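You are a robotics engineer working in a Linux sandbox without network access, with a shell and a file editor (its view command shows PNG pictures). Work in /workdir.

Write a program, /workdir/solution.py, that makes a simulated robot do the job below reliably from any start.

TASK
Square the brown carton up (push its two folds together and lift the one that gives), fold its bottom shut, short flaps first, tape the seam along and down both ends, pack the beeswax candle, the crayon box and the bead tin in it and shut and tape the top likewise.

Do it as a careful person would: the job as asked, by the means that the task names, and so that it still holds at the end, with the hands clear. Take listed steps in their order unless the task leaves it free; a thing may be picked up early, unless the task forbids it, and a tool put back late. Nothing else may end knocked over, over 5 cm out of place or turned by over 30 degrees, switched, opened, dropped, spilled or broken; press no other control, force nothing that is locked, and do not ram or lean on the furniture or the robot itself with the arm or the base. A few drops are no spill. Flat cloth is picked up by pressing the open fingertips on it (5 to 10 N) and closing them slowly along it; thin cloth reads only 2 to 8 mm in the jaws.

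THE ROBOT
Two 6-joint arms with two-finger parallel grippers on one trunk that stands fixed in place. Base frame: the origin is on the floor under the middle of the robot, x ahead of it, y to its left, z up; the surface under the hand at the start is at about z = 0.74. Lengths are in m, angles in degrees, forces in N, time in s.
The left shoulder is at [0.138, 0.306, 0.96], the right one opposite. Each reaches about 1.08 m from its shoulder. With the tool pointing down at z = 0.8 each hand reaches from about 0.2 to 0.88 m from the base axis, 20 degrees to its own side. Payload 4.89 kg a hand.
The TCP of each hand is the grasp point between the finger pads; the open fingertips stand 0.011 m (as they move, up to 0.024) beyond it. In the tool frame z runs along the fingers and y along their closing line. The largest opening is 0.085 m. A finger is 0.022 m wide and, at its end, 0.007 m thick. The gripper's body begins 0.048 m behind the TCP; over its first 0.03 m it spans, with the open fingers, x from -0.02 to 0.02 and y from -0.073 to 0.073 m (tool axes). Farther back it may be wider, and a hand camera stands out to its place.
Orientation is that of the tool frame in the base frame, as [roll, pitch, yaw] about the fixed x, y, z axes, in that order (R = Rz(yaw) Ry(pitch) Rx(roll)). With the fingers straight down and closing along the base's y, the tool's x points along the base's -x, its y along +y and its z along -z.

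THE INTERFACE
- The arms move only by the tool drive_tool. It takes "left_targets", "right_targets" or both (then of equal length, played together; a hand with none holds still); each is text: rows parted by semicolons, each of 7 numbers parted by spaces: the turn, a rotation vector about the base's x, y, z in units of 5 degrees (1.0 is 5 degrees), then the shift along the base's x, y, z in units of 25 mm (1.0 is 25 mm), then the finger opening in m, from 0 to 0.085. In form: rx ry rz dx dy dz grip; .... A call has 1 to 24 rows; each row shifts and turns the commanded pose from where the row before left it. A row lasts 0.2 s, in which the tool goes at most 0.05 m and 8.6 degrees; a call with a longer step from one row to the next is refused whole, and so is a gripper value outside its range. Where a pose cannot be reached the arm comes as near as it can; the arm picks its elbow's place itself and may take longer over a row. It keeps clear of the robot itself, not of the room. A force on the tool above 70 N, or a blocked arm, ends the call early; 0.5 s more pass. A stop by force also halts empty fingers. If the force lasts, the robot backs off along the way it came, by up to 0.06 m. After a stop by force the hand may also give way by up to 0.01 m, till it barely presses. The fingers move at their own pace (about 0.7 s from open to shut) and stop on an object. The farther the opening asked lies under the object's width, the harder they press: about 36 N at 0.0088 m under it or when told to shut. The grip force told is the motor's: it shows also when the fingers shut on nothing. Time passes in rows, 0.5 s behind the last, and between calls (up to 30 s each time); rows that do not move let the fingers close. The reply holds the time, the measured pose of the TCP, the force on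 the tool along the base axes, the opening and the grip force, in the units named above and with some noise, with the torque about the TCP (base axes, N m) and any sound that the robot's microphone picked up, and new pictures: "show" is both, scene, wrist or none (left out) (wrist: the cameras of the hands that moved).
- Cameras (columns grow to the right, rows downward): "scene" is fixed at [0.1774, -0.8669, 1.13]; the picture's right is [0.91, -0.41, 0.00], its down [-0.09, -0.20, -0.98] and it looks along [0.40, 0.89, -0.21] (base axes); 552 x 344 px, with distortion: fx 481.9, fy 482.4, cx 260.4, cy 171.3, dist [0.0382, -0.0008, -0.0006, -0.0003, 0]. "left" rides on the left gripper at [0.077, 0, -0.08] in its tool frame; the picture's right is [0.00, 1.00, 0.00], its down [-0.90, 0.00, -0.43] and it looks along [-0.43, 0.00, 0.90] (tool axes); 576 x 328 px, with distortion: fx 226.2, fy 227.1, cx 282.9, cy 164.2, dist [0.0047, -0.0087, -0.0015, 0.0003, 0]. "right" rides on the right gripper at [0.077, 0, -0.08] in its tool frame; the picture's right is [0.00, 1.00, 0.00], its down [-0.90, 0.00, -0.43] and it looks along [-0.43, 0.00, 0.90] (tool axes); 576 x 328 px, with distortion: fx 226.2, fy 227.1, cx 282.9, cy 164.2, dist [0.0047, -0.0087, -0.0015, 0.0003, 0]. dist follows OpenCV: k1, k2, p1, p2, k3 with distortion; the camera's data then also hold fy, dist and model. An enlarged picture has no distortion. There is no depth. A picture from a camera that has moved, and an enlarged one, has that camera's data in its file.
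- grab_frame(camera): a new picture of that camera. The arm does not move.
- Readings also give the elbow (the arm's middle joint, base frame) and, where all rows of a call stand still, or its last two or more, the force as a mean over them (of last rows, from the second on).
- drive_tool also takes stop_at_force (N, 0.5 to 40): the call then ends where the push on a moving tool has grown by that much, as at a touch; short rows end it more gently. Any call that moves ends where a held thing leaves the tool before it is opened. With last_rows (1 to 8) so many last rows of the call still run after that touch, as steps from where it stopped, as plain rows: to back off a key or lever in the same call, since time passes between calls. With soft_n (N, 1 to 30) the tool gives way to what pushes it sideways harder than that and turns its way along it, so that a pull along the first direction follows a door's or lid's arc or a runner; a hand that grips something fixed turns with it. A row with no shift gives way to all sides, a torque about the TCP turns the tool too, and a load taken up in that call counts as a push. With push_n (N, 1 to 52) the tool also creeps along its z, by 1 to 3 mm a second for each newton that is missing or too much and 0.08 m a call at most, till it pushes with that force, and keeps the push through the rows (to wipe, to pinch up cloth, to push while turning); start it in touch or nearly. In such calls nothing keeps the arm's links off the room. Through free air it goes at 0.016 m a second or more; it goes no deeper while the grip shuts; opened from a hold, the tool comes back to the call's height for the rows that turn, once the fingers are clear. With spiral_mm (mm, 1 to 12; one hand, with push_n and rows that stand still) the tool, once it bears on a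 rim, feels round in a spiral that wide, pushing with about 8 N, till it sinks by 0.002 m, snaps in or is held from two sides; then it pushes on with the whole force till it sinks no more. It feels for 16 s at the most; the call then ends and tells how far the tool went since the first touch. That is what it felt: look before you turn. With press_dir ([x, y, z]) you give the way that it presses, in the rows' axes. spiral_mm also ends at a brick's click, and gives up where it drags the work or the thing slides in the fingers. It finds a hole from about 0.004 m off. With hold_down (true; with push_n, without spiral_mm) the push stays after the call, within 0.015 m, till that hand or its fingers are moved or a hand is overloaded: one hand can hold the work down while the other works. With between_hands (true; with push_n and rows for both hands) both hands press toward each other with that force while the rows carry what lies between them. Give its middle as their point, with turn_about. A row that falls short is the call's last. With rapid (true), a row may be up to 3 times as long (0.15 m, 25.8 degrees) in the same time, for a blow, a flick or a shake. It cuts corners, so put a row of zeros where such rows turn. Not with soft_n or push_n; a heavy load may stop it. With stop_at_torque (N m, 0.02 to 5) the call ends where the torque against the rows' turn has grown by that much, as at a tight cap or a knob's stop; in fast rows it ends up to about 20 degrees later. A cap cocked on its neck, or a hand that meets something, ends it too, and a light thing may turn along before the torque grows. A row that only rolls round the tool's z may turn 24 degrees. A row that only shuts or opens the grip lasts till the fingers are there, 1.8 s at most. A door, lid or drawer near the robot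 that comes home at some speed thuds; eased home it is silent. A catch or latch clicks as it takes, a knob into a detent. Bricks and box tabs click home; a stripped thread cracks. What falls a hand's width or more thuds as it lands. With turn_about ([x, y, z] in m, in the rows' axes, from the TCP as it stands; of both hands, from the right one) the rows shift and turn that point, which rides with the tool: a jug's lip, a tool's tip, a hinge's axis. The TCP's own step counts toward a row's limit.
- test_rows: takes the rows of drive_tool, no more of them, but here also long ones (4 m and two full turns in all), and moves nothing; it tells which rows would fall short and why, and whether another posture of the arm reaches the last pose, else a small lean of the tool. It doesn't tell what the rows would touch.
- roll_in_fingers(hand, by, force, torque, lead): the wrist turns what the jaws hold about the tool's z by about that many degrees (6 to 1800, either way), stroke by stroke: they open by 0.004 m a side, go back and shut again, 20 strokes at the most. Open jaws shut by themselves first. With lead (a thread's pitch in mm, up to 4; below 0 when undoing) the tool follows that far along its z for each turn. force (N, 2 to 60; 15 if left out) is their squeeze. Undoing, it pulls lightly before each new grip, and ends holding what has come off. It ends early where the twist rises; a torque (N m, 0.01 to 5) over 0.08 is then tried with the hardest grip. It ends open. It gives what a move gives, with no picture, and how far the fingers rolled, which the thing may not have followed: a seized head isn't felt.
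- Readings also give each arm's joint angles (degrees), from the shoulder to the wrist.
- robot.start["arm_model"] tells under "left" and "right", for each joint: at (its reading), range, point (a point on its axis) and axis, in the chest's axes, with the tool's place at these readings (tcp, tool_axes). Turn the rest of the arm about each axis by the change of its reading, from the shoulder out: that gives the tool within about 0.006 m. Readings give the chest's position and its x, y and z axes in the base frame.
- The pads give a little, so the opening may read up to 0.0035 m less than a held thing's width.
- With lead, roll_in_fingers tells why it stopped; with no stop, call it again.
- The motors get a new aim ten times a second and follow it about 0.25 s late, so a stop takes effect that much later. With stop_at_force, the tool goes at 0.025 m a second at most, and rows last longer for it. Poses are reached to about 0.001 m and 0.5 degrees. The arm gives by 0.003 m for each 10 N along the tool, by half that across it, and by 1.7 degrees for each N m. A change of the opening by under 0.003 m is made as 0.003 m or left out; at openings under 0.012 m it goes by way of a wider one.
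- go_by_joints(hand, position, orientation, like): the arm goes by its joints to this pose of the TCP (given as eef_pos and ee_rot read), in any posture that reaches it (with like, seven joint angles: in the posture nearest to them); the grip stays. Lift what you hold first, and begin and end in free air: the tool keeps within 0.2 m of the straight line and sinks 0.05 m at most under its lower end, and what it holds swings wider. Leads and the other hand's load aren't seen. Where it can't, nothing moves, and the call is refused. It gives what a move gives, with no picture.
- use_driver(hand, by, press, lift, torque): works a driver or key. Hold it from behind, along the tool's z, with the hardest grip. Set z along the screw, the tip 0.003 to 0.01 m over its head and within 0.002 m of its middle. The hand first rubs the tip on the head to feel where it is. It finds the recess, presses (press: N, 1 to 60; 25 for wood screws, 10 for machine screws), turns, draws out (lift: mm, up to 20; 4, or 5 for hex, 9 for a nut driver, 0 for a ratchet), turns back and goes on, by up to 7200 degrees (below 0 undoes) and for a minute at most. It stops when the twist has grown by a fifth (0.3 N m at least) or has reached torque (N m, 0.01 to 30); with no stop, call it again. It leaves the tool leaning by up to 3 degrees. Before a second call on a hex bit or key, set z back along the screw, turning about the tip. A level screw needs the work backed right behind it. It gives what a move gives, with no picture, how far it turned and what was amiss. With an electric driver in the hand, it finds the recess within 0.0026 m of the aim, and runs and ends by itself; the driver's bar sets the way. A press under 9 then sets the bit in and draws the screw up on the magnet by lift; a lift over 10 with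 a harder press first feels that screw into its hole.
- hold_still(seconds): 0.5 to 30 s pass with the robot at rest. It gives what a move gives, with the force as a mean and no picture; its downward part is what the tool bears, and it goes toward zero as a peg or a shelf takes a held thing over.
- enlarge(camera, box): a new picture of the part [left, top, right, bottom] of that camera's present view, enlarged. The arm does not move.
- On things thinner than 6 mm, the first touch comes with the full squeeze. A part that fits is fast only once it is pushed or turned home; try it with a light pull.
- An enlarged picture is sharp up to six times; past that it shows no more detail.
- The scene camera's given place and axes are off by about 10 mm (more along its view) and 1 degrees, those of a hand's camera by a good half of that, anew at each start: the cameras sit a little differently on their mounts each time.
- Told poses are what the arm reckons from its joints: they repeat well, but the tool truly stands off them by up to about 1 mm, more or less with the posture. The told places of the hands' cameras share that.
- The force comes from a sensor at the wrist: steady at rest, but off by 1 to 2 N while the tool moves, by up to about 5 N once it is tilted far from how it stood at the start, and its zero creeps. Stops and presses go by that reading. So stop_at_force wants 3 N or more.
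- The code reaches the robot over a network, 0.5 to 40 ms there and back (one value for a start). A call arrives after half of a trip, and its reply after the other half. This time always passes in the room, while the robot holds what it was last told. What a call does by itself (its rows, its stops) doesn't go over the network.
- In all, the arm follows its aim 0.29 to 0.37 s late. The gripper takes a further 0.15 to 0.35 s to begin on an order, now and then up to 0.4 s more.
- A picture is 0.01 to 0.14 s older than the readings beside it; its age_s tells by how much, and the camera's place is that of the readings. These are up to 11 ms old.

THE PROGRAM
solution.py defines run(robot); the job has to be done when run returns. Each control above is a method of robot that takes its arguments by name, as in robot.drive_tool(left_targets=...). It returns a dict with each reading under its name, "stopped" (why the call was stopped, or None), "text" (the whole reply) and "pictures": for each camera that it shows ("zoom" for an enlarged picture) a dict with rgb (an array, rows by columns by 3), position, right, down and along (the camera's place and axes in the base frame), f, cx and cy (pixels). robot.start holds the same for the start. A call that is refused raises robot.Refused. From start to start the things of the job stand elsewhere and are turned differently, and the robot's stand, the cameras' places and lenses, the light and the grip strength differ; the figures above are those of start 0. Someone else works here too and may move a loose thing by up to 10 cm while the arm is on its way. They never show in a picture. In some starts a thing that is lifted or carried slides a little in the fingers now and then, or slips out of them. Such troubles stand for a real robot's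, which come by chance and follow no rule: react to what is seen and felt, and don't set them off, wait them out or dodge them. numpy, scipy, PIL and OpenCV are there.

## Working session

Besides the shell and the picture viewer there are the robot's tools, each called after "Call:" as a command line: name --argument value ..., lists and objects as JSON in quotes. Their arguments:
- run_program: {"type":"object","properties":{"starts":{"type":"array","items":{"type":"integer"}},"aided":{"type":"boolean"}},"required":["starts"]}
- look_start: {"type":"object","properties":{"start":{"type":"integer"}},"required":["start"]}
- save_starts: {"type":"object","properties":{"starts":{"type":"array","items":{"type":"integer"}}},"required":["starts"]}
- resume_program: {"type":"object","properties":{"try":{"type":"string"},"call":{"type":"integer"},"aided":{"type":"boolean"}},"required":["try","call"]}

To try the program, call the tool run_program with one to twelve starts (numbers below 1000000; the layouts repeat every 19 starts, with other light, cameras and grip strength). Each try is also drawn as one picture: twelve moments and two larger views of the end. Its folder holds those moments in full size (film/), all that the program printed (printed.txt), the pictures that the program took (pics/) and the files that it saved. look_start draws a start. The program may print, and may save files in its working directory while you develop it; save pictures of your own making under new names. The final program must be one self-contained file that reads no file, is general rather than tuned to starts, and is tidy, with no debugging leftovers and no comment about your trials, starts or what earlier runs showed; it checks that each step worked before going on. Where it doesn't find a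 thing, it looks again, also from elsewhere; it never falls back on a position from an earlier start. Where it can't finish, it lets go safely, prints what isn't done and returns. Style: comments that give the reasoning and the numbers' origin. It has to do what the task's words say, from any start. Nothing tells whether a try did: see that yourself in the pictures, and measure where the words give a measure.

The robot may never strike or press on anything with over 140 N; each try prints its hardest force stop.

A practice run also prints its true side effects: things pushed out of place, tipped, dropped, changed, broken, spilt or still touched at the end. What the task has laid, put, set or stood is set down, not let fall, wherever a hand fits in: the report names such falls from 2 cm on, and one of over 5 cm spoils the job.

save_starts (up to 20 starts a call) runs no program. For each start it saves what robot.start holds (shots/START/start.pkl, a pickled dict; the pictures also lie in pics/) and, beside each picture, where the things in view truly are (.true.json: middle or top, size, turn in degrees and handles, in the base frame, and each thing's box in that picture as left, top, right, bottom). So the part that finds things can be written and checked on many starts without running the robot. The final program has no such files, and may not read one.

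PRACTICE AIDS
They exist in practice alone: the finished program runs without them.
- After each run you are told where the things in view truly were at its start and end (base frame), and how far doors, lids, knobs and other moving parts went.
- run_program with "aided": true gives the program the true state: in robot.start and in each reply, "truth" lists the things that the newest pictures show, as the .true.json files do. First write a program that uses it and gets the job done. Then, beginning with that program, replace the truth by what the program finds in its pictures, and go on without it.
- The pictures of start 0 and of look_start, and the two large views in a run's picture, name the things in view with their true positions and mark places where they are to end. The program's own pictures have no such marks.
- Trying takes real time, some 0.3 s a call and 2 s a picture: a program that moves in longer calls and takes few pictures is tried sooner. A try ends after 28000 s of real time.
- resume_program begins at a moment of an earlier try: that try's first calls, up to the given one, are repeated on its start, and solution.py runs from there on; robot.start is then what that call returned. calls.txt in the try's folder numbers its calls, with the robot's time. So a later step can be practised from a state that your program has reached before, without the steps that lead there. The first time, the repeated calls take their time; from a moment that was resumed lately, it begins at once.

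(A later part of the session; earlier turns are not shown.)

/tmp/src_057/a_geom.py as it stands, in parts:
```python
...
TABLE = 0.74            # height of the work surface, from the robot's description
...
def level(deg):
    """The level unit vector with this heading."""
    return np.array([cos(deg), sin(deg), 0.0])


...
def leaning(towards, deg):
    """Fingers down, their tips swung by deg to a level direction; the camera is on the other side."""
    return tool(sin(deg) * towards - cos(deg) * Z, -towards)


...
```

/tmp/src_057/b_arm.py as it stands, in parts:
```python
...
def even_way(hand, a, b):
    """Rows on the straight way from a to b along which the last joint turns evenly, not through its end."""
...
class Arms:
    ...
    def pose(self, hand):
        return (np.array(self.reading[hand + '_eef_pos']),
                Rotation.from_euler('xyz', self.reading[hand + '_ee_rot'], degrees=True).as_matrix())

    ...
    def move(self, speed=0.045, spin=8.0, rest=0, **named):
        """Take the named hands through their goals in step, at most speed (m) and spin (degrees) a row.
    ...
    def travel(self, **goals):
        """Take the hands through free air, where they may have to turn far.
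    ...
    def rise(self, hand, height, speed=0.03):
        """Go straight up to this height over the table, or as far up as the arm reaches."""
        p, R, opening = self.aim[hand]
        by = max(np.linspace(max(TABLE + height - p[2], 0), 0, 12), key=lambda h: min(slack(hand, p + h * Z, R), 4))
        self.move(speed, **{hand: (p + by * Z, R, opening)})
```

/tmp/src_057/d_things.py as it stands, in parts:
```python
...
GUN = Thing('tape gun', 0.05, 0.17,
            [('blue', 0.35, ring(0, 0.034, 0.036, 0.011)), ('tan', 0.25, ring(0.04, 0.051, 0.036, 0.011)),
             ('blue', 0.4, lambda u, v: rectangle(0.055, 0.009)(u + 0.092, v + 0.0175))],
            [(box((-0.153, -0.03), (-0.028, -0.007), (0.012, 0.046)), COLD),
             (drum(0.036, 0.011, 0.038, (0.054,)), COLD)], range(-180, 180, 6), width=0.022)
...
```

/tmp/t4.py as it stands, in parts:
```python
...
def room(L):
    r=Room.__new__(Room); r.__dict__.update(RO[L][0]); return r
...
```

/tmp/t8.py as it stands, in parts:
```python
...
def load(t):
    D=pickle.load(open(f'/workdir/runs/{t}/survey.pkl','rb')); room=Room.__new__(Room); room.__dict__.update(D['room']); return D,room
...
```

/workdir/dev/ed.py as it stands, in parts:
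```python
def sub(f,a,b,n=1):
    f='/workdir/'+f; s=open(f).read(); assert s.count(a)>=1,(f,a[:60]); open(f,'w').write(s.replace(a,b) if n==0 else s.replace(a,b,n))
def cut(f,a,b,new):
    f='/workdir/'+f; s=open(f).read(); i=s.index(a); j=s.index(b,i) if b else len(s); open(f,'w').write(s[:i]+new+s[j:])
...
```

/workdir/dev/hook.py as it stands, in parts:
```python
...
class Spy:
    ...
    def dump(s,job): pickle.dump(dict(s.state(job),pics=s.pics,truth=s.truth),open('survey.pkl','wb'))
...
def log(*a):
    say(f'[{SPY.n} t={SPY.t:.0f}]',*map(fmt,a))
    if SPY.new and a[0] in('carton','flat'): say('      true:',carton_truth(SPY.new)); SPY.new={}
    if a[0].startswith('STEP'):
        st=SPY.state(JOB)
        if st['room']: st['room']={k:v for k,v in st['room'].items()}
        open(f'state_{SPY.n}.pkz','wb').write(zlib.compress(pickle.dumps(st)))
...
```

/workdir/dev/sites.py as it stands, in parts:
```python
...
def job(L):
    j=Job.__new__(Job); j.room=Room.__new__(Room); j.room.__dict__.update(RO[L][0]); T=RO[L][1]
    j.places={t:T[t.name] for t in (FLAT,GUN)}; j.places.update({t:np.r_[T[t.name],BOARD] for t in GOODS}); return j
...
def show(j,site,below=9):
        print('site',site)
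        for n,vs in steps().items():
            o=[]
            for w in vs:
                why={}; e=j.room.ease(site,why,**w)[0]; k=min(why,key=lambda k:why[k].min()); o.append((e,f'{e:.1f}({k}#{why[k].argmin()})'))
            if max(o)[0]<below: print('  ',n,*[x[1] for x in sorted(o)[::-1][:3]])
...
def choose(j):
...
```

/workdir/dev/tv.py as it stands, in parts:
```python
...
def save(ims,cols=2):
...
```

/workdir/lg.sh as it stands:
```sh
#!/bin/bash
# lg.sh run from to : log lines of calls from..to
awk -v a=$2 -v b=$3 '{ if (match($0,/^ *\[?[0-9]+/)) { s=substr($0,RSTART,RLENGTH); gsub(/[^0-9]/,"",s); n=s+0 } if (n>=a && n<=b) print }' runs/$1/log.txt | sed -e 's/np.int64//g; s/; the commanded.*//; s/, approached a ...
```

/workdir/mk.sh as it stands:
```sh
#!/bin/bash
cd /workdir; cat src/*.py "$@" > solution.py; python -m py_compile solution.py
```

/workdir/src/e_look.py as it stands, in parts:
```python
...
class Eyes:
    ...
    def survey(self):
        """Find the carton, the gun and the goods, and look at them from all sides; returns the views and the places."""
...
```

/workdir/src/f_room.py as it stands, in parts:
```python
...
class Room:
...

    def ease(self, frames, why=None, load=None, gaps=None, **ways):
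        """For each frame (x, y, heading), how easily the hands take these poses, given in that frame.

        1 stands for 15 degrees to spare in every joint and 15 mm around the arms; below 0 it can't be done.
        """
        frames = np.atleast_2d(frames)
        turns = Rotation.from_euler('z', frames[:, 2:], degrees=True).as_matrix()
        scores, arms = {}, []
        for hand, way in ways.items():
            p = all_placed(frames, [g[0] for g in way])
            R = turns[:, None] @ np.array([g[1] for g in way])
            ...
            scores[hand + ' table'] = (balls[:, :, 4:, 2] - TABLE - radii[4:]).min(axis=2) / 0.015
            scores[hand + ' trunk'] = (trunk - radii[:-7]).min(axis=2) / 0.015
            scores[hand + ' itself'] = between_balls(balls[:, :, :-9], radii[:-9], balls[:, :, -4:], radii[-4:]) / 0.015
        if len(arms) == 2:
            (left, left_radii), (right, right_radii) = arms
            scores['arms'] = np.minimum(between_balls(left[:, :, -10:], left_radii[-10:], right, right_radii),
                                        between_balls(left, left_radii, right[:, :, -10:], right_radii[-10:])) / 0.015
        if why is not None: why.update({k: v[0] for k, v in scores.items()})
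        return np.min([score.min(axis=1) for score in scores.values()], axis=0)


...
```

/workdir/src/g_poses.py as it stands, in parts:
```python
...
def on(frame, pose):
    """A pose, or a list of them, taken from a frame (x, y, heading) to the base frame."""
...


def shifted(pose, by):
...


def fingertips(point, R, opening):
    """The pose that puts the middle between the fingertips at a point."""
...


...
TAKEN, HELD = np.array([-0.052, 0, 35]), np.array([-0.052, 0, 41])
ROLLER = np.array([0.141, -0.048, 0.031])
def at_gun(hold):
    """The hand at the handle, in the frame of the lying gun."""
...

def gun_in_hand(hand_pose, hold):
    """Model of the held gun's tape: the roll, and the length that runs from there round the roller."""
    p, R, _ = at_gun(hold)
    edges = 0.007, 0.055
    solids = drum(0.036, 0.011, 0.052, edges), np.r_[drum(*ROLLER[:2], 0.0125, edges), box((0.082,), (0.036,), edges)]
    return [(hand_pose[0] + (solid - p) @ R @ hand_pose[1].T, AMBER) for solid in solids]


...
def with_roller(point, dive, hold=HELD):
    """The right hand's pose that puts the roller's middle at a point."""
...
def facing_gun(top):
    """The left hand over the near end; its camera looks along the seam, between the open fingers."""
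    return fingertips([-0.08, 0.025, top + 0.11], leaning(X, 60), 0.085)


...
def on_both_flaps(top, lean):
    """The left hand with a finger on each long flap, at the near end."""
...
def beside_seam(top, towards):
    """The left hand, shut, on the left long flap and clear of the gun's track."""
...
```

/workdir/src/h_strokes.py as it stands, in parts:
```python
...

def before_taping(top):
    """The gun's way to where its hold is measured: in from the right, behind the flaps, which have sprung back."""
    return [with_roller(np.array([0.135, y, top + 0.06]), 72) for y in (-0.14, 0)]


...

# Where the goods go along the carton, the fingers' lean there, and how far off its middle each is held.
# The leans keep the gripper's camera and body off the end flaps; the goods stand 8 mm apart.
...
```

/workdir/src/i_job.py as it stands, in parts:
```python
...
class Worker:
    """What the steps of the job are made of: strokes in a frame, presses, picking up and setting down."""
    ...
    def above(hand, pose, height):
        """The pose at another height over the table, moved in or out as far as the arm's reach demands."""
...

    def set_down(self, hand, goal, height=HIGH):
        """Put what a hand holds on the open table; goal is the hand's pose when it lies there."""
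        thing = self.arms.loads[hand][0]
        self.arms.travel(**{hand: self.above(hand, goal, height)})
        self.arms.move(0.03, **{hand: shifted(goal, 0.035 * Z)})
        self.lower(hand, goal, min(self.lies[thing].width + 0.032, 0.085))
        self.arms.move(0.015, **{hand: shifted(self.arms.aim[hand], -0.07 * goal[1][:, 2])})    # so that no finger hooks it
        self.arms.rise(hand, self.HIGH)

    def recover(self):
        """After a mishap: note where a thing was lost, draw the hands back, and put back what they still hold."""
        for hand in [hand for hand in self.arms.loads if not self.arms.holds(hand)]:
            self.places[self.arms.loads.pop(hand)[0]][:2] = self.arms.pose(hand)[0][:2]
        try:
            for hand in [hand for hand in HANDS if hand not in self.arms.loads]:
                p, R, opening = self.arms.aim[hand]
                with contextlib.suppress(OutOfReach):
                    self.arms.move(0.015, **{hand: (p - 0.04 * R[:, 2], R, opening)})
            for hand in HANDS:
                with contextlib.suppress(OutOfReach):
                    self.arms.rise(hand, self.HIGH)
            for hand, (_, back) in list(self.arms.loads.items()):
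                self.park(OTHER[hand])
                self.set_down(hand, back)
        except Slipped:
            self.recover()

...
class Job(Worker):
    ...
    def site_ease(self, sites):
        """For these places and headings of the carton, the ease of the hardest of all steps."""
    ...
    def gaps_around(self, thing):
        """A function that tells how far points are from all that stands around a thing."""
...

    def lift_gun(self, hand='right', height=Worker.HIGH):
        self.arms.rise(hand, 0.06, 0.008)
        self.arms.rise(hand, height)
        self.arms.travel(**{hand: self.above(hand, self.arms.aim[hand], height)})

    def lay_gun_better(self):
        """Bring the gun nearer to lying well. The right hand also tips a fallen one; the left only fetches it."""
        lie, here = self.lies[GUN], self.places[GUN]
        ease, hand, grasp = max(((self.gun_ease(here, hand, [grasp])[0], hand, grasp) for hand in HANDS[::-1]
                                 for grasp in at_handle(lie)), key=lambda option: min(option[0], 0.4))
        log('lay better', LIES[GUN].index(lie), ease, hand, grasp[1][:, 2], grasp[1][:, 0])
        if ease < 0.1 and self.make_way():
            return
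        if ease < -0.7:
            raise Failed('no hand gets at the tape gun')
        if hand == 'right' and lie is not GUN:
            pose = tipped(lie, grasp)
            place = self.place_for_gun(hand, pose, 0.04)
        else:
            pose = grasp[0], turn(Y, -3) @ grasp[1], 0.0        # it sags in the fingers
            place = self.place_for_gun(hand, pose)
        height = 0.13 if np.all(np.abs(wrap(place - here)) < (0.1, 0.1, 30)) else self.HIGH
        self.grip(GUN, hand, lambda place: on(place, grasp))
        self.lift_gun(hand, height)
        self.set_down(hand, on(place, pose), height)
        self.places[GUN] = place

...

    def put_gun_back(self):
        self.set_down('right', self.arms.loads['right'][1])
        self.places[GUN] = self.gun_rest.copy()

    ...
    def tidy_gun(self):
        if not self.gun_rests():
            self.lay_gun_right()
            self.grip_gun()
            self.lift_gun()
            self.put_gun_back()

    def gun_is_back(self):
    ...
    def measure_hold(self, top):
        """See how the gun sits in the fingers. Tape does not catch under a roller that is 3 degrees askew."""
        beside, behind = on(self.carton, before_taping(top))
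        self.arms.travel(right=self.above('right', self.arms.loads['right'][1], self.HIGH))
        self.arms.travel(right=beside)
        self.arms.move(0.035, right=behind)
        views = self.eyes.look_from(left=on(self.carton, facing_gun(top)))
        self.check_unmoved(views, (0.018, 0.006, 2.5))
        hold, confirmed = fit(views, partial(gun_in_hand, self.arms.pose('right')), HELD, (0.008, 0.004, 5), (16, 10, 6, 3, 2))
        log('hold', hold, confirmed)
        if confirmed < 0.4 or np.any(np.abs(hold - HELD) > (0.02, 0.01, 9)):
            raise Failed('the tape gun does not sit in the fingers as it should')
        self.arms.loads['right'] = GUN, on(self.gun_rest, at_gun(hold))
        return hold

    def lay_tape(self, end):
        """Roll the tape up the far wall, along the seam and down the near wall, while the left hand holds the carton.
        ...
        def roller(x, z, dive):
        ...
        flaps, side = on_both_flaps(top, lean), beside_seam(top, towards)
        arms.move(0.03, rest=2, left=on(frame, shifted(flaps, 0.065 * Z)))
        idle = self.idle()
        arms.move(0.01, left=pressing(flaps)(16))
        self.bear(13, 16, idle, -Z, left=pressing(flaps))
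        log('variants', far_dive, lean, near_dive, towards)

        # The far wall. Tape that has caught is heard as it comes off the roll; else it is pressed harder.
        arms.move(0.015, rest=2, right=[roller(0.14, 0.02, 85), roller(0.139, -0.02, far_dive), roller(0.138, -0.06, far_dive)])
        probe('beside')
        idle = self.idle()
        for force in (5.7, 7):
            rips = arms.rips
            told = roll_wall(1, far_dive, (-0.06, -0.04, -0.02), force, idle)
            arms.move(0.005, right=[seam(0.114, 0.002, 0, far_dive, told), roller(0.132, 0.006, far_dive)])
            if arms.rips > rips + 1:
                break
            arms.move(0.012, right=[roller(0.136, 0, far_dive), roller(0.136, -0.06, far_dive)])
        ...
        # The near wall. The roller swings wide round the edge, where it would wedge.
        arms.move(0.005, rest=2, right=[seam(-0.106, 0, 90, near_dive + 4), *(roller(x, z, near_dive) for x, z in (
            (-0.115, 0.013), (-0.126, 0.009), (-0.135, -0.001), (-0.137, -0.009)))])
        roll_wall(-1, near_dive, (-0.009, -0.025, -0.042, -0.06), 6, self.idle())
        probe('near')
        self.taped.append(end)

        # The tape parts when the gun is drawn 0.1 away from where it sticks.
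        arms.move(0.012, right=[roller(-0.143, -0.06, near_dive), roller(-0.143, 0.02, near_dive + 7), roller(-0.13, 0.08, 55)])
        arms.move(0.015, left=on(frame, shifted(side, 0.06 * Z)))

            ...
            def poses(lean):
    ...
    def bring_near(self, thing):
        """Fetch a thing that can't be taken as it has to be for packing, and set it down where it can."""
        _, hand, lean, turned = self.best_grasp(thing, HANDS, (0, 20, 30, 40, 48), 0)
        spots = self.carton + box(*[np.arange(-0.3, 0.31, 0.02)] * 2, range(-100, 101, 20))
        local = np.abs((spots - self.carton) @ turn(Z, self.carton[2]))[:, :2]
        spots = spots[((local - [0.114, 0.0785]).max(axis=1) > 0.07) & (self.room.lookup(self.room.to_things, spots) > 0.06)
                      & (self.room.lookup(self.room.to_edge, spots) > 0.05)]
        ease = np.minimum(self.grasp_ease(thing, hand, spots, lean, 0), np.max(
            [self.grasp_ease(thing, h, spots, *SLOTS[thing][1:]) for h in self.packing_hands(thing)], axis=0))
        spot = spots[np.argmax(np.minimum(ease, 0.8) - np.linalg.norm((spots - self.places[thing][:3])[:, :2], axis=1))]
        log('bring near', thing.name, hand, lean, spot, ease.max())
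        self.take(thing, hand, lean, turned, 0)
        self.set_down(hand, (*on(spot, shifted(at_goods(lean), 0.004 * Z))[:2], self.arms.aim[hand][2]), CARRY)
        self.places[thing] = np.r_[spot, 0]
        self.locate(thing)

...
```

```bash
cd /workdir; cat src/d_things.py; for d in 057 058 059 060 061 ; do :; done; python - <<'E'
import pickle,glob,zlib,numpy as np
for d in sorted(glob.glob('runs/061_start*')):
    s=pickle.load(open(d+'/survey.pkl','rb')); r=s['room']; j=s['job']
    site=j['site']; 
    def look(p):
        i=np.int32(np.clip(np.round((np.array(p[:2])-r['cells'][0,0,:2])/0.005),0,len(r['cells'])-1)); return r['to_edge'][i[1],i[0]]
    step=r['cells'][0,1,0]-r['cells'][0,0,0]
    def look(p):
        i=np.int32(np.clip(np.round((np.array(p[:2])-r['cells'][0,0,:2])/step),0,len(r['cells'])-1)); return r['to_edge'][i[1],i[0]]
    print(d[-7:],np.round(site,2),'edge %.2f'%look(site),'gun',np.round(j['gun_home'],2),'edge %.2f'%look(j['gun_home']),'leaflet',None if r['leaflet'] is None else np.round(r['leaflet'],2))
E
```

```text
# ---------------------------------------------------------------- the things
# Sizes are in m, in each thing's own frame, with z from the table top.

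# Mixes of red, green and blue for fit().
WARM, COLD, LIGHT, AMBER, SUNNY, VIOLET = (1, -1, 0), (-0.7, -0.3, 1), (0, 1, 0), (0.6, 0, -1), (0, 1, -1), (0, -1, 1)


def rectangle(x, y, rim=0.0):
    """A rectangle of these half sizes, or else the band of width rim around it."""
    if rim:
        return lambda u, v: rectangle(x + rim, y + rim)(u, v) & ~rectangle(x, y)(u, v)
    return lambda u, v: (np.abs(u) < x) & (np.abs(v) < y)


def ring(inner, outer, x=0.0, y=0.0):
    return lambda u, v: (np.hypot(u - x, v - y) >= inner) & (np.hypot(u - x, v - y) < outer)


class Thing:
    """What a thing looks like: patches of colour at the height of its top, and solids."""

    def __init__(self, name, top, reach, patches, solids, headings=(0,), width=None):
        self.name, self.top, self.reach, self.width = name, top, reach, width
        self.patches, self.solids, self.headings = patches, solids, headings

    def model(self, pose):
        """A fourth number of the pose, if there is one, is the height that the thing stands on."""
        return [(placed(pose, solid + sum(pose[3:]) * Z), mix) for solid, mix in self.solids]


# The flat carton: x runs from its left fold to its right one. The flaps are 4 mm narrower than the walls.
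FLAT = Thing('flat carton', 0.01, 0.25,
             [('tan', 0.6, rectangle(0.18, 0.12)), ('green', 0.4, rectangle(0.19, 0.13, 0.02))],
             [(box((-0.1865, 0.1865), (-0.05, 0.05), (0.001, 0.009)), WARM),
              (box((-0.182, 0.182), (-0.1255, 0.1255), (0.001, 0.011)), WARM)], range(-180, 0, 5))

# The tape gun lies on its side: x runs from the handle's end to the roller, the roll is to the left.
GUN = Thing('tape gun', 0.05, 0.17,
            [('blue', 0.35, ring(0, 0.034, 0.036, 0.011)), ('tan', 0.25, ring(0.04, 0.051, 0.036, 0.011)),
             ('blue', 0.4, lambda u, v: rectangle(0.055, 0.009)(u + 0.092, v + 0.0175))],
            [(box((-0.153, -0.03), (-0.028, -0.007), (0.012, 0.046)), COLD),
             (drum(0.036, 0.011, 0.038, (0.054,)), COLD)], range(-180, 180, 6), width=0.022)

# On its other side it shows the metal plate, which leaves an arc of the roll to be seen; the handle's end is down.
GUN_FLIPPED = Thing('tape gun', 0.045, 0.17,
                    [('tan', 0.35, lambda u, v: ring(0.04, 0.051, 0.036, -0.011)(u, v) & (v < -0.03)),
                     ('green', -0.15, lambda u, v: rectangle(0.05, 0.02)(u - 0.02, v)),
                     ('blue', 0.5, lambda u, v: rectangle(0.05, 0.009)(u + 0.097, v - 0.0185))],
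                    [(box((-0.153, -0.04), (0.008, 0.029), (0.004, 0.038)) @ turn(Y, 4) + 0.007 * Z, COLD)],
                    range(-180, 180, 6), width=0.022)

# Or it stands on the rim of its roll and the end of its handle, which slopes by 21 degrees; the plate is to the right.
GUN_ON_EDGE = Thing('tape gun', 0.06, 0.17,
                    [('tan', 0.5, lambda u, v: rectangle(0.04, 0.02)(u - 0.04, v)),
                     ('blue', 0.5, lambda u, v: rectangle(0.05, 0.014)(u + 0.085, v))],
                    [(box((0, 0.123), (-0.017, 0.017), (0, 0.021)) @ turn(Y, 21) - 0.14 * X, COLD),
                     (drum(0, 0, 0.052, (-0.025, 0.025)) @ turn(X, 90) + [0.04, 0, 0.052], WARM)],
                    range(-180, 180, 6), width=0.034)

GUN_BODY = [box((-0.153, 0), (-0.029, -0.006), (0,)), drum(0.036, 0.011, 0.052, (0,)),
            np.r_[drum(0.141, -0.048, 0.013, (0,)), drum(0.06, -0.01, 0.03, (0,))]]       # seen from above

BOARD = 0.008   # thickness of the board that the three things lie on
CANDLE = Thing('beeswax candle', BOARD + 0.035, 0.05,
               [('yellow', 0.5, ring(0, 0.023)), ('yellow', -0.5, ring(0.031, 0.043))],
               [(drum(0, 0, 0.025, (0, 0.035)), SUNNY)], width=0.05)
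CRAYONS = Thing('crayon box', BOARD + 0.03, 0.07,
                [('white', 0.5, rectangle(0.041, 0.023)), ('white', -0.5, rectangle(0.046, 0.029, 0.012))],
                [(box((-0.0425, 0.0425), (-0.025, 0.025), (0.03,)), LIGHT)], range(0, 180, 6), width=0.05)
TIN = Thing('bead tin', BOARD + 0.03, 0.05,
            [('purple', 0.5, ring(0, 0.025)), ('purple', -0.5, ring(0.036, 0.048))],
            [(drum(0, 0, 0.027, (0, 0.03)), VIOLET)], width=0.054)
GOODS = CANDLE, CRAYONS, TIN


def fallen(thing, colour, mix, solid):
    """One of the goods as it lies after a fall, where it shows a rectangle of one colour from above."""
    x, y, top = solid.max(axis=0)
    return Thing(thing.name, 0.8 * top, thing.reach, [(colour, 0.5, rectangle(x - 0.002, y - 0.002)),
                                                      (colour, -0.5, rectangle(x + 0.004, y + 0.004, 0.012))],
                 [(solid, mix)], range(0, 180, 10), width=2 * y)


# The ways that each thing may lie. The round ones may roll on their sides; the crayon box is blue but for its label.
LIES = {GUN: (GUN, GUN_FLIPPED, GUN_ON_EDGE),
        CANDLE: (CANDLE, fallen(CANDLE, 'yellow', SUNNY, drum(-0.025, 0, 0.025, (-0.0175, 0.0175)) @ turn(Y, -90))),
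        TIN: (TIN, fallen(TIN, 'purple', VIOLET, drum(-0.027, 0, 0.027, (-0.015, 0.015)) @ turn(Y, -90))),
        CRAYONS: (CRAYONS, *(fallen(CRAYONS, 'blue', COLD, box((-0.0425, 0.0425), (-y, y), (0, z)))
                             for y, z in ((0.025, 0.03), (0.015, 0.05))))}

# The leaflet's foot: x points to its back. It is an A3 sheet that leans back by 27 degrees.
LEAFLET = Thing('leaflet', 0.0, 0.27,
                [('white', 0.5, lambda u, v: rectangle(0.015, 0.205)(u - 0.018, v)),
                 ('white', -0.5, lambda u, v: rectangle(0.015, 0.205, 0.03)(u - 0.018, v) & (u < 0.02))],
                [], range(-80, 81, 4))
FLAT_OUTLINE = np.array([[x, y, 0] for x in np.linspace(-0.1865, 0.1865, 13) for y in np.linspace(-0.1255, 0.1255, 9)
                         if abs(x) > 0.18 or abs(y) > 0.12])


# The carton: its flaps hinge 0.1117 and 0.0767 from its middle and are 0.075 long. The long flaps'
# hinges (the rim) lie 0.101 apart, the short flaps' 4 mm inside that at either end.
HALF_LENGTH, HALF_WIDTH = 0.1117, 0.0767
RIM = {'bottom': 0.177, 'top': 0.103}       # its height when that end is up
FOOT = box((-0.114, 0, 0.114), (-0.0785, 0.0785), (0,))


def standing(end):
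    """Model of the carton with this end up: pose, skew, and the left, right, near and far flaps' angles."""
    def model(numbers):
        solids = [box((-0.114, 0.114), (-0.0785, 0.0785), (0.002, RIM[end]))]
        for inward, angle in zip((-Y, Y, X, -X), numbers[4:]):
            out, half, drop = (HALF_WIDTH, 0.107, 0) if inward[1] else (HALF_LENGTH, 0.072, 0.004)
            axes = [np.cross(Z, inward), sin(angle) * inward + cos(angle) * Z, sin(angle) * Z - cos(angle) * inward]
            solids.append(box((-half, half), (0, 0.075), (-0.0015, 0.002)) @ axes + (RIM[end] - drop) * Z - out * inward)
        return [(placed(numbers, s + s[:, 1:2] * sin(numbers[3]) * X), WARM) for s in solids]
    return model


def lying(far):
    """Model of the carton on a short wall, reaching from 0.126 before its walls' middle to far behind it."""
    def model(numbers):
        solid = box((-0.126, far), (-0.0785, 0.0785), (0.001, 0.226))
        return [(placed(numbers, solid + solid[:, 2:] * (sin(numbers[3]) * Y + (cos(numbers[3]) - 1) * Z)), WARM)]
    return model


# For each state of the carton: its model, the height to look at, the model's further numbers, and their spread.
# Lying open it leans over by its own weight; folded long flaps spring back half way.
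STATES = {'squared': (lying(0.126), 0.13, [19], [5]), 'on its end': (lying(0.0555), 0.13, [0], [2])}
for _end in RIM:
    STATES[_end + ' open'] = standing(_end), RIM[_end] - 0.02, [0, 0, 0, 0, 0], [3, 5, 5, 5, 5]
    STATES[_end + ' folded'] = standing(_end), RIM[_end] - 0.02, [0, 48, 46, 87, 87], [2, 6, 6, 1, 1]
    STATES[_end + ' shut'] = standing(_end), RIM[_end] - 0.02, [0, 90, 90, 90, 90], [2, 1, 1, 1, 1]
start57 [0.64 0.1  0.  ] edge 0.14 gun [ 0.71 -0.2  -0.68] edge 0.21 leaflet [0.84 0.13 0.  ]
start58 [0.6  0.12 0.  ] edge 0.16 gun [ 0.65 -0.19 -7.85] edge 0.20 leaflet [  0.88   0.15 -12.  ]
start59 [  0.63   0.06 -10.  ] edge 0.19 gun [ 0.66 -0.25 -0.39] edge 0.21 leaflet [  0.9    0.11 -12.  ]
start60 [0.59 0.08 0.  ] edge 0.15 gun [  0.64  -0.24 -13.7 ] edge 0.20 leaflet [ 0.89  0.07 -8.  ]
start61 [0.64 0.06 0.  ] edge 0.15 gun [ 0.68 -0.28 -0.27] edge 0.19 leaflet [  0.9    0.12 -20.  ]
start63 [0.55 0.15 2.  ] edge 0.21 gun [  0.52  -0.2  -11.  ] edge 0.17 leaflet [0.75 0.1  8.  ]
start66 [0.67 0.06 0.  ] edge 0.13 gun [ 0.73 -0.23 -0.93] edge 0.19 leaflet [ 0.99  0.14 -8.  ]
start69 [0.55 0.05 0.  ] edge 0.16 gun [ 0.62 -0.26  5.1 ] edge 0.22 leaflet [ 0.79  0.15 20.  ]
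start73 [0.58 0.18 0.  ] edge 0.19 gun [ 0.59 -0.16 -9.23] edge 0.20 leaflet [ 0.86  0.25 16.  ]
start75 [ 0.63  0.1  -6.  ] edge 0.19 gun [  0.64  -0.22 -15.83] edge 0.19 leaflet [ 0.91  0.11 12.  ]
start84 [ 0.66 -0.33  0.  ] edge 0.16 gun [  0.43  -0.63 -48.68] edge 0.21 leaflet [  0.77  -0.58 -40.  ]
start89 [ 0.74 -0.11 -4.  ] edge 0.16 gun [  0.54  -0.36 -46.59] edge 0.20 leaflet [  1.07  -0.22 -56.  ]
```

```bash
cd /workdir; for d in runs/0{39,41,43,44,45,46,47,48,49,50,51,52,53,54,55,56,57}_start*; do [ -f $d/log.txt ] || continue; n=$(grep -c 'left the tool' $d/log.txt); g=$(grep -E 'slipped' $d/log.txt | head -3 | cut -c1-100 | tr '\n' ';'); [ -n "$g" ] && echo "$d $g"; done; ./lg.sh 061_start57 120 140 200
```

```text
runs/041_start21 [102 t=190] MISHAP tape the bottom the tape gun has slipped out of the fingers;
runs/043_start23 [300 t=551] MISHAP put the gun back after taping the top the tape gun has slipped out of the fingers;
runs/043_start27 [84 t=156] MISHAP tape the bottom the tape gun has slipped out of the fingers;[386 t=733] MISHAP put the gun back after taping the top the tape gun has slipped out of the fingers;
runs/043_start32 [167 t=311] MISHAP pack the beeswax candle the beeswax candle has slipped out of the fingers;
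runs/049_start40 [330 t=616] MISHAP tape the top the tape gun has slipped out of the fingers;<run_path>.Failed: the tape gun has slipped out of the fingers;<run_path>.Failed: the tape gun has slipped out of the fingers;
runs/049_start48 [175 t=327] MISHAP tape the bottom the tape gun has slipped out of the fingers;<run_path>.Failed: the tape gun has slipped out of the fingers;<run_path>.Failed: the tape gun has slipped out of the fingers;
runs/055_start40 [138 t=263] MISHAP tape the bottom the tape gun has slipped out of the fingers;
runs/055_start45 [189 t=354] MISHAP pack the beeswax candle the beeswax candle has slipped out of the fingers;
runs/055_start50 [88 t=165] MISHAP tape the bottom the tape gun has slipped out of the fingers;
runs/055_start56 [250 t=459] MISHAP pack the crayon box the crayon box has slipped out of the fingers;
[120 t=224] bear 6 {'right': 10.9297} {'right': -0.4185}
[122 t=227] bear 6 {'right': 11.9162} {'right': 0.9865}
   [123] near true: backB=90 backT=1 backW=93 frontB=90 frontT=2 leftB=90 leftT=0 leftW=87 rightB=90 rightW=87 c=[0.634, 0.175, 0.866] yaw=-177.0 tilt=90
       true hold [-0.0606 0.0002 43.5] [0.407, 0.094, 0.967] 0.0 91
[123 t=227]  |l p=0.6943,0.1413,0.9429 e=0.6,-0.0,5.1 a=0.7 F=3.4,1.7,12.7 w=0.0 |r p=0.3455,0.0942,0.9792 e=-1.6,-1.2,-0.4 a=1.2 F=-5.7,-2.3,-4.6 w=22.4
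    124 heard: snap
    126 heard: thud, thud
[129 t=0] DROP at [ 0.52 -0.04  1.12] -> None None None | ightW=87 c=[0.663, 0.314, 0.866] yaw=168.0 tilt=90
[130 t=241] MISHAP tape the bottom the tape gun has slipped out of the fingers
[137 t=249] carton bottom shut [0.7021, 0.2277, -11.4928, -3.2278, 89.8841, 90.0101, 90.0, 89.9321] 0.3702
      true: backB=90 backT=-2 backW=93 frontB=90 frontT=1 leftB=90 leftT=0 leftW=87 rightB=90 rightT=-0 rightW=87 c=[0.663, 0.314, 0.866] yaw=168.0 tilt=90
[140 t=251] carton bottom shut [0.6449, 0.2394, -11.5195, 2.3885, 89.8097, 89.8222, 89.9573, 89.8558] 0.9031
      true: backB=90 c=[0.663, 0.314, 0.866] yaw=168.0 tilt=90
```

View /workdir/runs/061_start57/film.png

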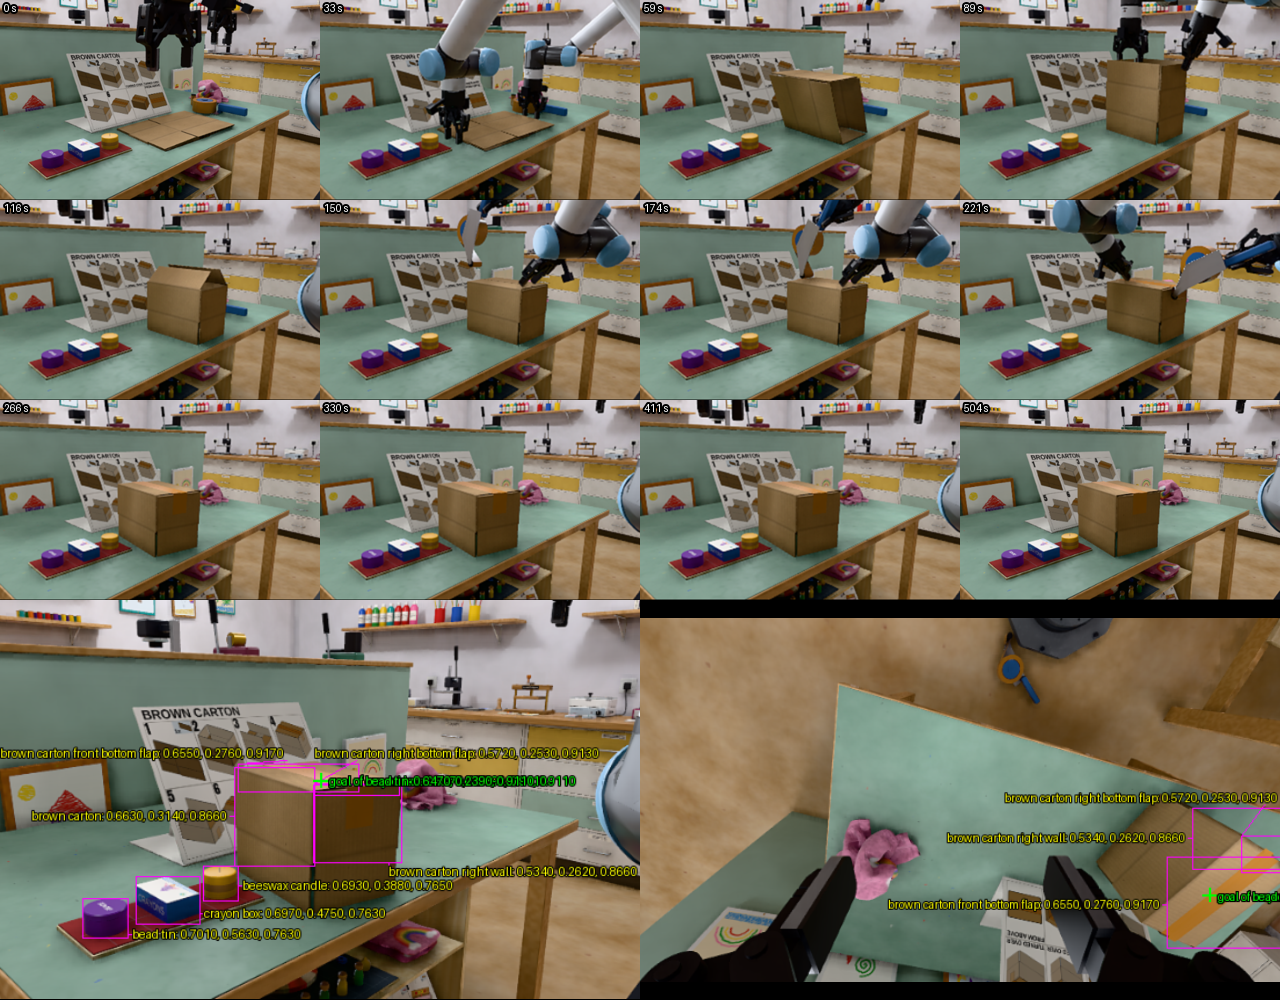

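```bash
cd /workdir; cat dev/sites.py; cat dev/ed.py; cat dev/pk.py | head -30; python - <<'E'
from PIL import Image
ims=[Image.open(f'runs/061_start{s}/film.png').crop((0,600,1280,1000)) for s in (59,60,63)]
m=Image.new('RGB',(1280,1200))
for i,x in enumerate(ims): m.paste(x,(0,400*i))
m.resize((1024,960)).save('m.png')
E
```

```text
import sys,os; os.chdir('/tmp'); sys.path.insert(0,'/workdir')
import solution as S
from solution import *
RO=pickle.load(open('/workdir/dev/rooms.pkl','rb')); sites=pickle.load(open('/workdir/dev/sites.pkl','rb'))
S.log=lambda *a:print(*map(fmt,a))
def job(L):
    j=Job.__new__(Job); j.room=Room.__new__(Room); j.room.__dict__.update(RO[L][0]); T=RO[L][1]
    j.places={t:T[t.name] for t in (FLAT,GUN)}; j.places.update({t:np.r_[T[t.name],BOARD] for t in GOODS}); return j
def steps():
        steps = {f'tape {e} {part}':[taping_ends(rim, part, v) for v in variants] for e,rim in RIM.items() for part, variants in enumerate(TAPINGS)}
        steps.update({f'roll {heights}':[ends(rolling(*heights, slope)) for slope in SLOPES] for heights in ((0.1135, 0.0555), (0.12, 0.12))})
        steps['sq']=[ends(squaring(lean)) for lean in (0, 30)]
        steps.update({f'crease {e}':[ends(creasing(rim, variant)) for variant in CREASINGS] for e,rim in RIM.items()}); return steps
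def show(j,site,below=9):
        print('site',site)
        for n,vs in steps().items():
            o=[]
            for w in vs:
                why={}; e=j.room.ease(site,why,**w)[0]; k=min(why,key=lambda k:why[k].min()); o.append((e,f'{e:.1f}({k}#{why[k].argmin()})'))
            if max(o)[0]<below: print('  ',n,*[x[1] for x in sorted(o)[::-1][:3]])
if __name__=='__main__':
  for L in map(int,sys.argv[1:]):
    j=job(L); t=time.time(); j.site=j.choose_site(); print(L,time.time()-t); show(j,j.site,1.0)
def choose(j):
        coarse = box(np.arange(-0.2, 0.21, 0.01), np.arange(-0.2, 0.21, 0.02), range(-50, 31, 10))
        fine = box(np.arange(-0.012, 0.013, 0.003), np.arange(-0.02, 0.021, 0.005), range(-4, 5, 2))
        return j.best_site(j.best_site(j.places[FLAT] * [1, 1, 0] + coarse) + fine)
def sub(f,a,b,n=1):
    f='/workdir/'+f; s=open(f).read(); assert s.count(a)>=1,(f,a[:60]); open(f,'w').write(s.replace(a,b) if n==0 else s.replace(a,b,n))
def cut(f,a,b,new):
    f='/workdir/'+f; s=open(f).read(); i=s.index(a); j=s.index(b,i) if b else len(s); open(f,'w').write(s[:i]+new+s[j:])
A,B,C,D,E,F,G,H,I=('src/'+n+'.py' for n in 'a_geom b_arm c_vision d_things e_look f_room g_poses h_strokes i_job'.split())
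# pk.py run cols scale call[:cam] ... -> m.png from survey.pkl
import sys,pickle,numpy as np
from PIL import Image,ImageDraw
cols,sc=int(sys.argv[1]),float(sys.argv[2]); ims=[]; cache={}
for a in sys.argv[3:]:
    if '_start' in a: run=a; P=cache.setdefault(run,pickle.load(open(f'/workdir/runs/{run}/survey.pkl','rb'))['pics']); continue
    for p in P:
        if p['n']==int(a): ims.append((f"{run} {a} {p['cam']}",Image.fromarray(p['rgb'])))
w,h=int(576*sc),int(335*sc); W=Image.new('RGB',(w*cols,h*((len(ims)+cols-1)//cols)))
for i,(t,m) in enumerate(ims):
    s=min(w/m.width,h/m.height); m=m.resize((int(m.width*s),int(m.height*s)),Image.LANCZOS); ImageDraw.Draw(m).text((3,3),t,fill=(255,255,0)); W.paste(m,(w*(i%cols),h*(i//cols)))
W.save('/workdir/m.png')
```

View /workdir/m.png

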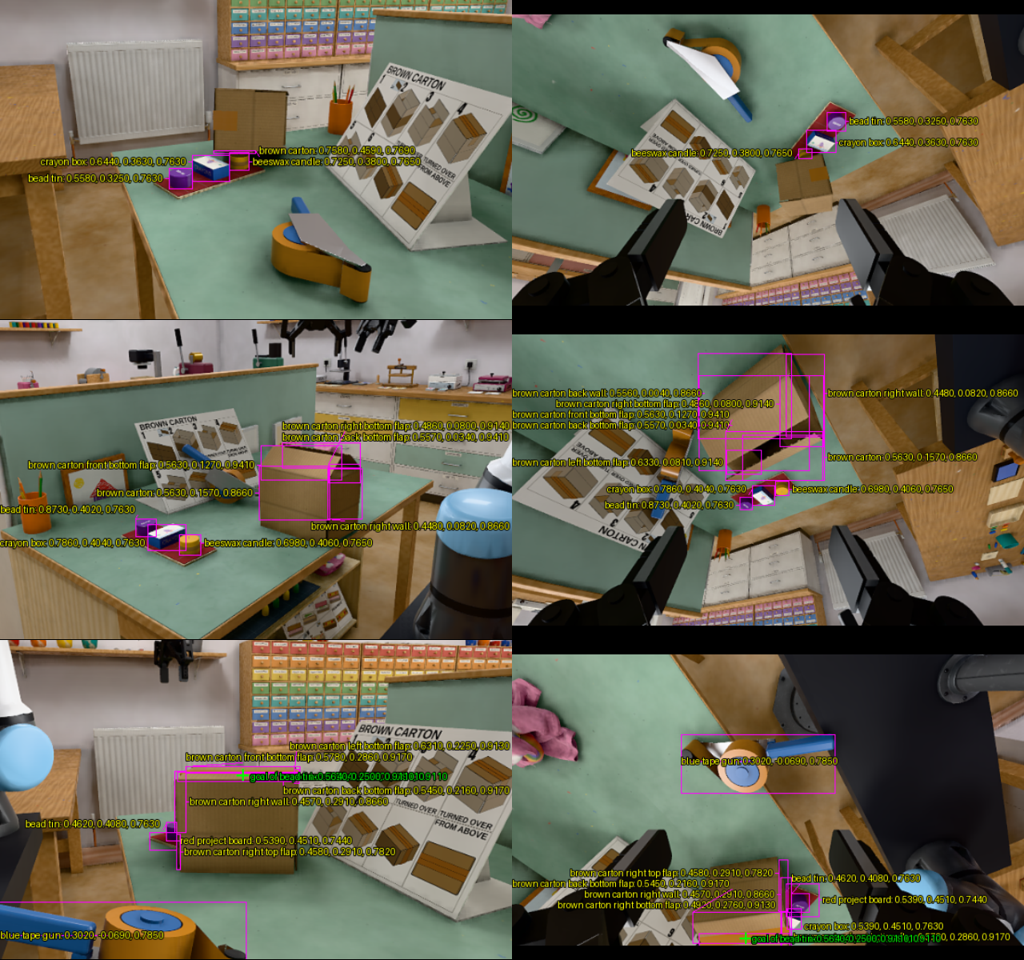

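```bash
cd /workdir; cp -r src /tmp/src_061
python - <<'E'
import sys; sys.path.insert(0,'dev')
from ed import *
sub(F,'''    def ease(self, frames, why=None, load=None, gaps=None, **ways):
        """For each frame (x, y, heading), how easily the hands take these poses, given in that frame.
''','''    def ease(self, frames, why=None, **named):
        """For each frame, the ease of the hardest pose."""
        return self.eases(frames, why, **named).min(axis=1)

    def eases(self, frames, why=None, load=None, gaps=None, **ways):
        """For each frame (x, y, heading), how easily the hands take each of these poses, given in that frame.
''')
sub(F,"return np.min([score.min(axis=1) for score in scores.values()], axis=0)","return np.min(list(scores.values()), axis=0)")
cut(H,'def before_taping','# Where the goods go','''def before_taping(top, hold=HELD):
    """The gun's way in from the right to behind the far wall. Its hold is measured at the first of these poses."""
    return [with_roller(np.array([x, y, top - 0.06]), 80, hold) for x, y in ((0.12, -0.17), (0.138, -0.115), (0.138, 0))]


def after_taping(top, dive, hold=HELD):
    """The gun's way from the near wall round the right corner; raised, it is the sooner back over the table."""
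    return [with_roller(np.array(point), a, hold) for *point, a in (
        (-0.143, 0, top - 0.06, dive), (-0.146, -0.06, top - 0.06, 50), (-0.135, -0.13, 0.05, 55))]


def taping_ends(rim, part, variant):
    """The outermost poses of the taping's far part (0) and near part (1)."""
    top = rim + 0.0045
    if part == 0:
        dive, lean = variant
        left = [facing_gun(top)] + [on_both_flaps(top, lean)] * 5
        right, places = before_taping(top), ((0.135, -0.06, dive), (0.128, 0.006, dive), (0.05, 0.012, 60))
    else:
        dive, towards = variant
        left = [beside_seam(top, towards)] * 5
        right, places = after_taping(top, dive), ((-0.02, 0.012, 50), (-0.12, 0.012, dive))
    return dict(left=left, right=right + [with_roller(np.array([x, 0, top + z]), a) for x, z, a in places], load=GUN_LOAD)


''')
sub(G,'''def gun_in_hand(''','''# Balls (x, y, z, radius) in the tool frame that stand for the held gun's roll, handle and roller.
GUN_LOAD = [(*(middle - at_gun(HELD)[0]) @ at_gun(HELD)[1], radius)
            for middle, radius in (((0.036, 0.011, 0.029), 0.053), ((-0.14, -0.0175, 0.029), 0.02), (ROLLER, 0.02))]


def gun_in_hand(''')
sub(G,'''    """The left hand over the near end; its camera looks along the seam, between the open fingers."""
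    return fingertips([-0.08, 0.025, top + 0.11], leaning(X, 60), 0.085)''','''    """The left hand over the near end; its camera looks past the right flap at the gun, below the open fingers."""
    return fingertips([-0.1, -0.05, top + 0.13], leaning(level(-25), 45), 0.085)''')
sub(I,'''    def lift_gun(self, hand='right', height=Worker.HIGH):
        self.arms.rise(hand, 0.06, 0.008)
        self.arms.rise(hand, height)
        self.arms.travel(**{hand: self.above(hand, self.arms.aim[hand], height)})
''','''    def skimming(self, way):
        """The gun's way through these poses, raised only as far as the table and the things on it demand.

        Should the gun slip out, it then has no speed to bounce off the table or to throw the carton over.
        """
        way = [way[0]] + [row for a, b in zip(way, way[1:]) for row in even_way('right', a, b)]
        lifts = np.arange(0, 0.31, 0.01)
        ease = self.room.eases((0, 0, 0), load=GUN_LOAD, gaps=self.gaps_around(GUN),
                               right=[shifted(row, (lift - TABLE) * Z) for row in way for lift in lifts]).reshape(len(way), -1)
        needs = lifts[np.argmax(np.minimum(ease, 0.6) - lifts, axis=1)]
        rows_off = np.abs(np.subtract.outer(*[np.arange(len(way))] * 2))
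        lifts = (needs - 0.025 * np.maximum(rows_off - 1, 0)).max(axis=1)
        log('skim', np.round(needs, 2), np.round(ease[np.arange(len(way)), np.int32(np.round(lifts * 100))], 1))
        return [shifted(row, lift * Z) for row, lift in zip(way, lifts)]

    def carry_gun(self, *way):
        self.arms.move(0.035, right=self.skimming([self.arms.aim['right'], *way]))
''')
sub(I,'''        self.lift_gun(hand, height)
        self.set_down''','''        self.arms.rise(hand, 0.06, 0.008)
        self.arms.rise(hand, height)
        self.set_down''')
sub(I,'''    def set_down(self, hand, goal, height=HIGH):
        """Put what a hand holds on the open table; goal is the hand's pose when it lies there."""
        thing = self.arms.loads[hand][0]
        self.arms.travel(**{hand: self.above(hand, goal, height)})
        self.arms.move(0.03''','''    def carry(self, hand, goal, height=HIGH):
        """Carry a thing at a height to the open table; goal is the hand's pose when it lies there."""
        self.arms.travel(**{hand: self.above(hand, goal, height)})
        self.set_down(hand, goal)

    def set_down(self, hand, goal):
        thing = self.arms.loads[hand][0]
        self.arms.move(0.03''')
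sub(I,"self.set_down(hand, back)","self.carry(hand, back)")
sub(I,"self.set_down(hand, on(place, pose), height)","self.carry(hand, on(place, pose), height)")
sub(I,"self.set_down(hand, (*on(spot,","self.carry(hand, (*on(spot,")
sub(I,'''    def put_gun_back(self):
        self.set_down''','''    def put_gun_back(self, *way):
        self.carry_gun(*way, shifted(self.arms.loads['right'][1], 0.035 * Z))
        self.set_down''')
sub(I,'''            self.lift_gun()
''','''            self.arms.rise('right', 0.06, 0.008)
''')
sub(I,'''        self.lift_gun()
        self.lay_tape(end)
''','''        self.arms.rise('right', 0.06, 0.008)
        self.lay_tape(end)
''')
sub(I,'''        beside, behind = on(self.carton, before_taping(top))
        self.arms.travel(right=self.above('right', self.arms.loads['right'][1], self.HIGH))
        self.arms.travel(right=beside)
        self.arms.move(0.035, right=behind)
''','''        self.carry_gun(on(self.carton, before_taping(top)[0]))
''')
sub(I,'''        arms.move(0.015, rest=2, right=[roller(0.14, 0.02, 85), roller(0.139, -0.02, far_dive), roller(0.138, -0.06, far_dive)])
''','''        arms.move(0.025, rest=2, right=on(frame, before_taping(top, hold)[1:]) + [roller(0.138, -0.06, far_dive)])
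''')
sub(I,'''        arms.move(0.012, right=[roller(-0.143, -0.06, near_dive), roller(-0.143, 0.02, near_dive + 7), roller(-0.13, 0.08, 55)])
''','''        arms.move(0.015, right=on(frame, after_taping(top, near_dive, hold)))
''')
E
./mk.sh dev/hook.py; cat > dev/t_skim.py <<'E'
import sys; sys.path.insert(0,'/workdir/dev')
from sites import *
import sites as M
out={}
for L in (list(map(int,sys.argv[1:])) or range(19)):
    j=job(L); S.log=lambda *a:None; j.site=j.carton=choose(j); print(L,'ease %.2f'%j.site_ease(j.site[None])[0],end=' '); show(j,j.site,0.9); out[L]=j.site
pickle.dump(out,open('/tmp/sites_new.pkl','wb'))
E
time python dev/t_skim.py
```

```text
0 ease 1.32 site [0.639  0.1005 0.    ]
1 ease 1.54 site [0.6023 0.1226 0.    ]
2 ease 1.52 site [  0.6452   0.0697 -10.    ]
3 ease 1.56 site [ 0.6334  0.094  -4.    ]
4 ease 1.56 site [0.6486 0.0723 0.    ]
5 ease 1.41 site [  0.6515   0.0501 -14.    ]
6 ease 1.02 site [0.5455 0.1453 4.    ]
7 ease 1.54 site [ 0.6218  0.0992 -2.    ]
8 ease 0.15 site [ 0.6611 -0.319   0.    ]
   tape bottom 0 0.2(arms#0) 0.2(arms#0) -3.8(arms#4)
   tape top 1 0.2(right reach#0) 0.2(right reach#0) -3.1(right itself#0)
   crease bottom 0.9(arms#0) 0.9(arms#0) -1.6(arms#0)
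9 ease 1.08 site [0.6764 0.061  0.    ]
10 ease 1.02 site [0.6276 0.072  0.    ]
11 ease 1.25 site [0.5822 0.1264 2.    ]
12 ease 0.89 site [  0.587    0.0677 -10.    ]
   tape bottom 1 0.9(right reach#2) 0.9(right reach#2) -1.6(right trunk#0)
   tape top 1 0.9(right reach#2) 0.9(right reach#2) -1.6(right trunk#0)
13 ease 1.27 site [ 0.7391 -0.1093 -4.    ]
14 ease 1.59 site [0.6356 0.0897 0.    ]
15 ease 1.43 site [ 0.6095  0.1156 -2.    ]
16 ease 1.17 site [0.5674 0.1793 2.    ]
17 ease 1.30 site [0.6265 0.1125 0.    ]
18 ease 1.51 site [ 0.6298  0.1    -6.    ]
real	2m38.380s
user	2m25.298s
sys	0m9.568s
```

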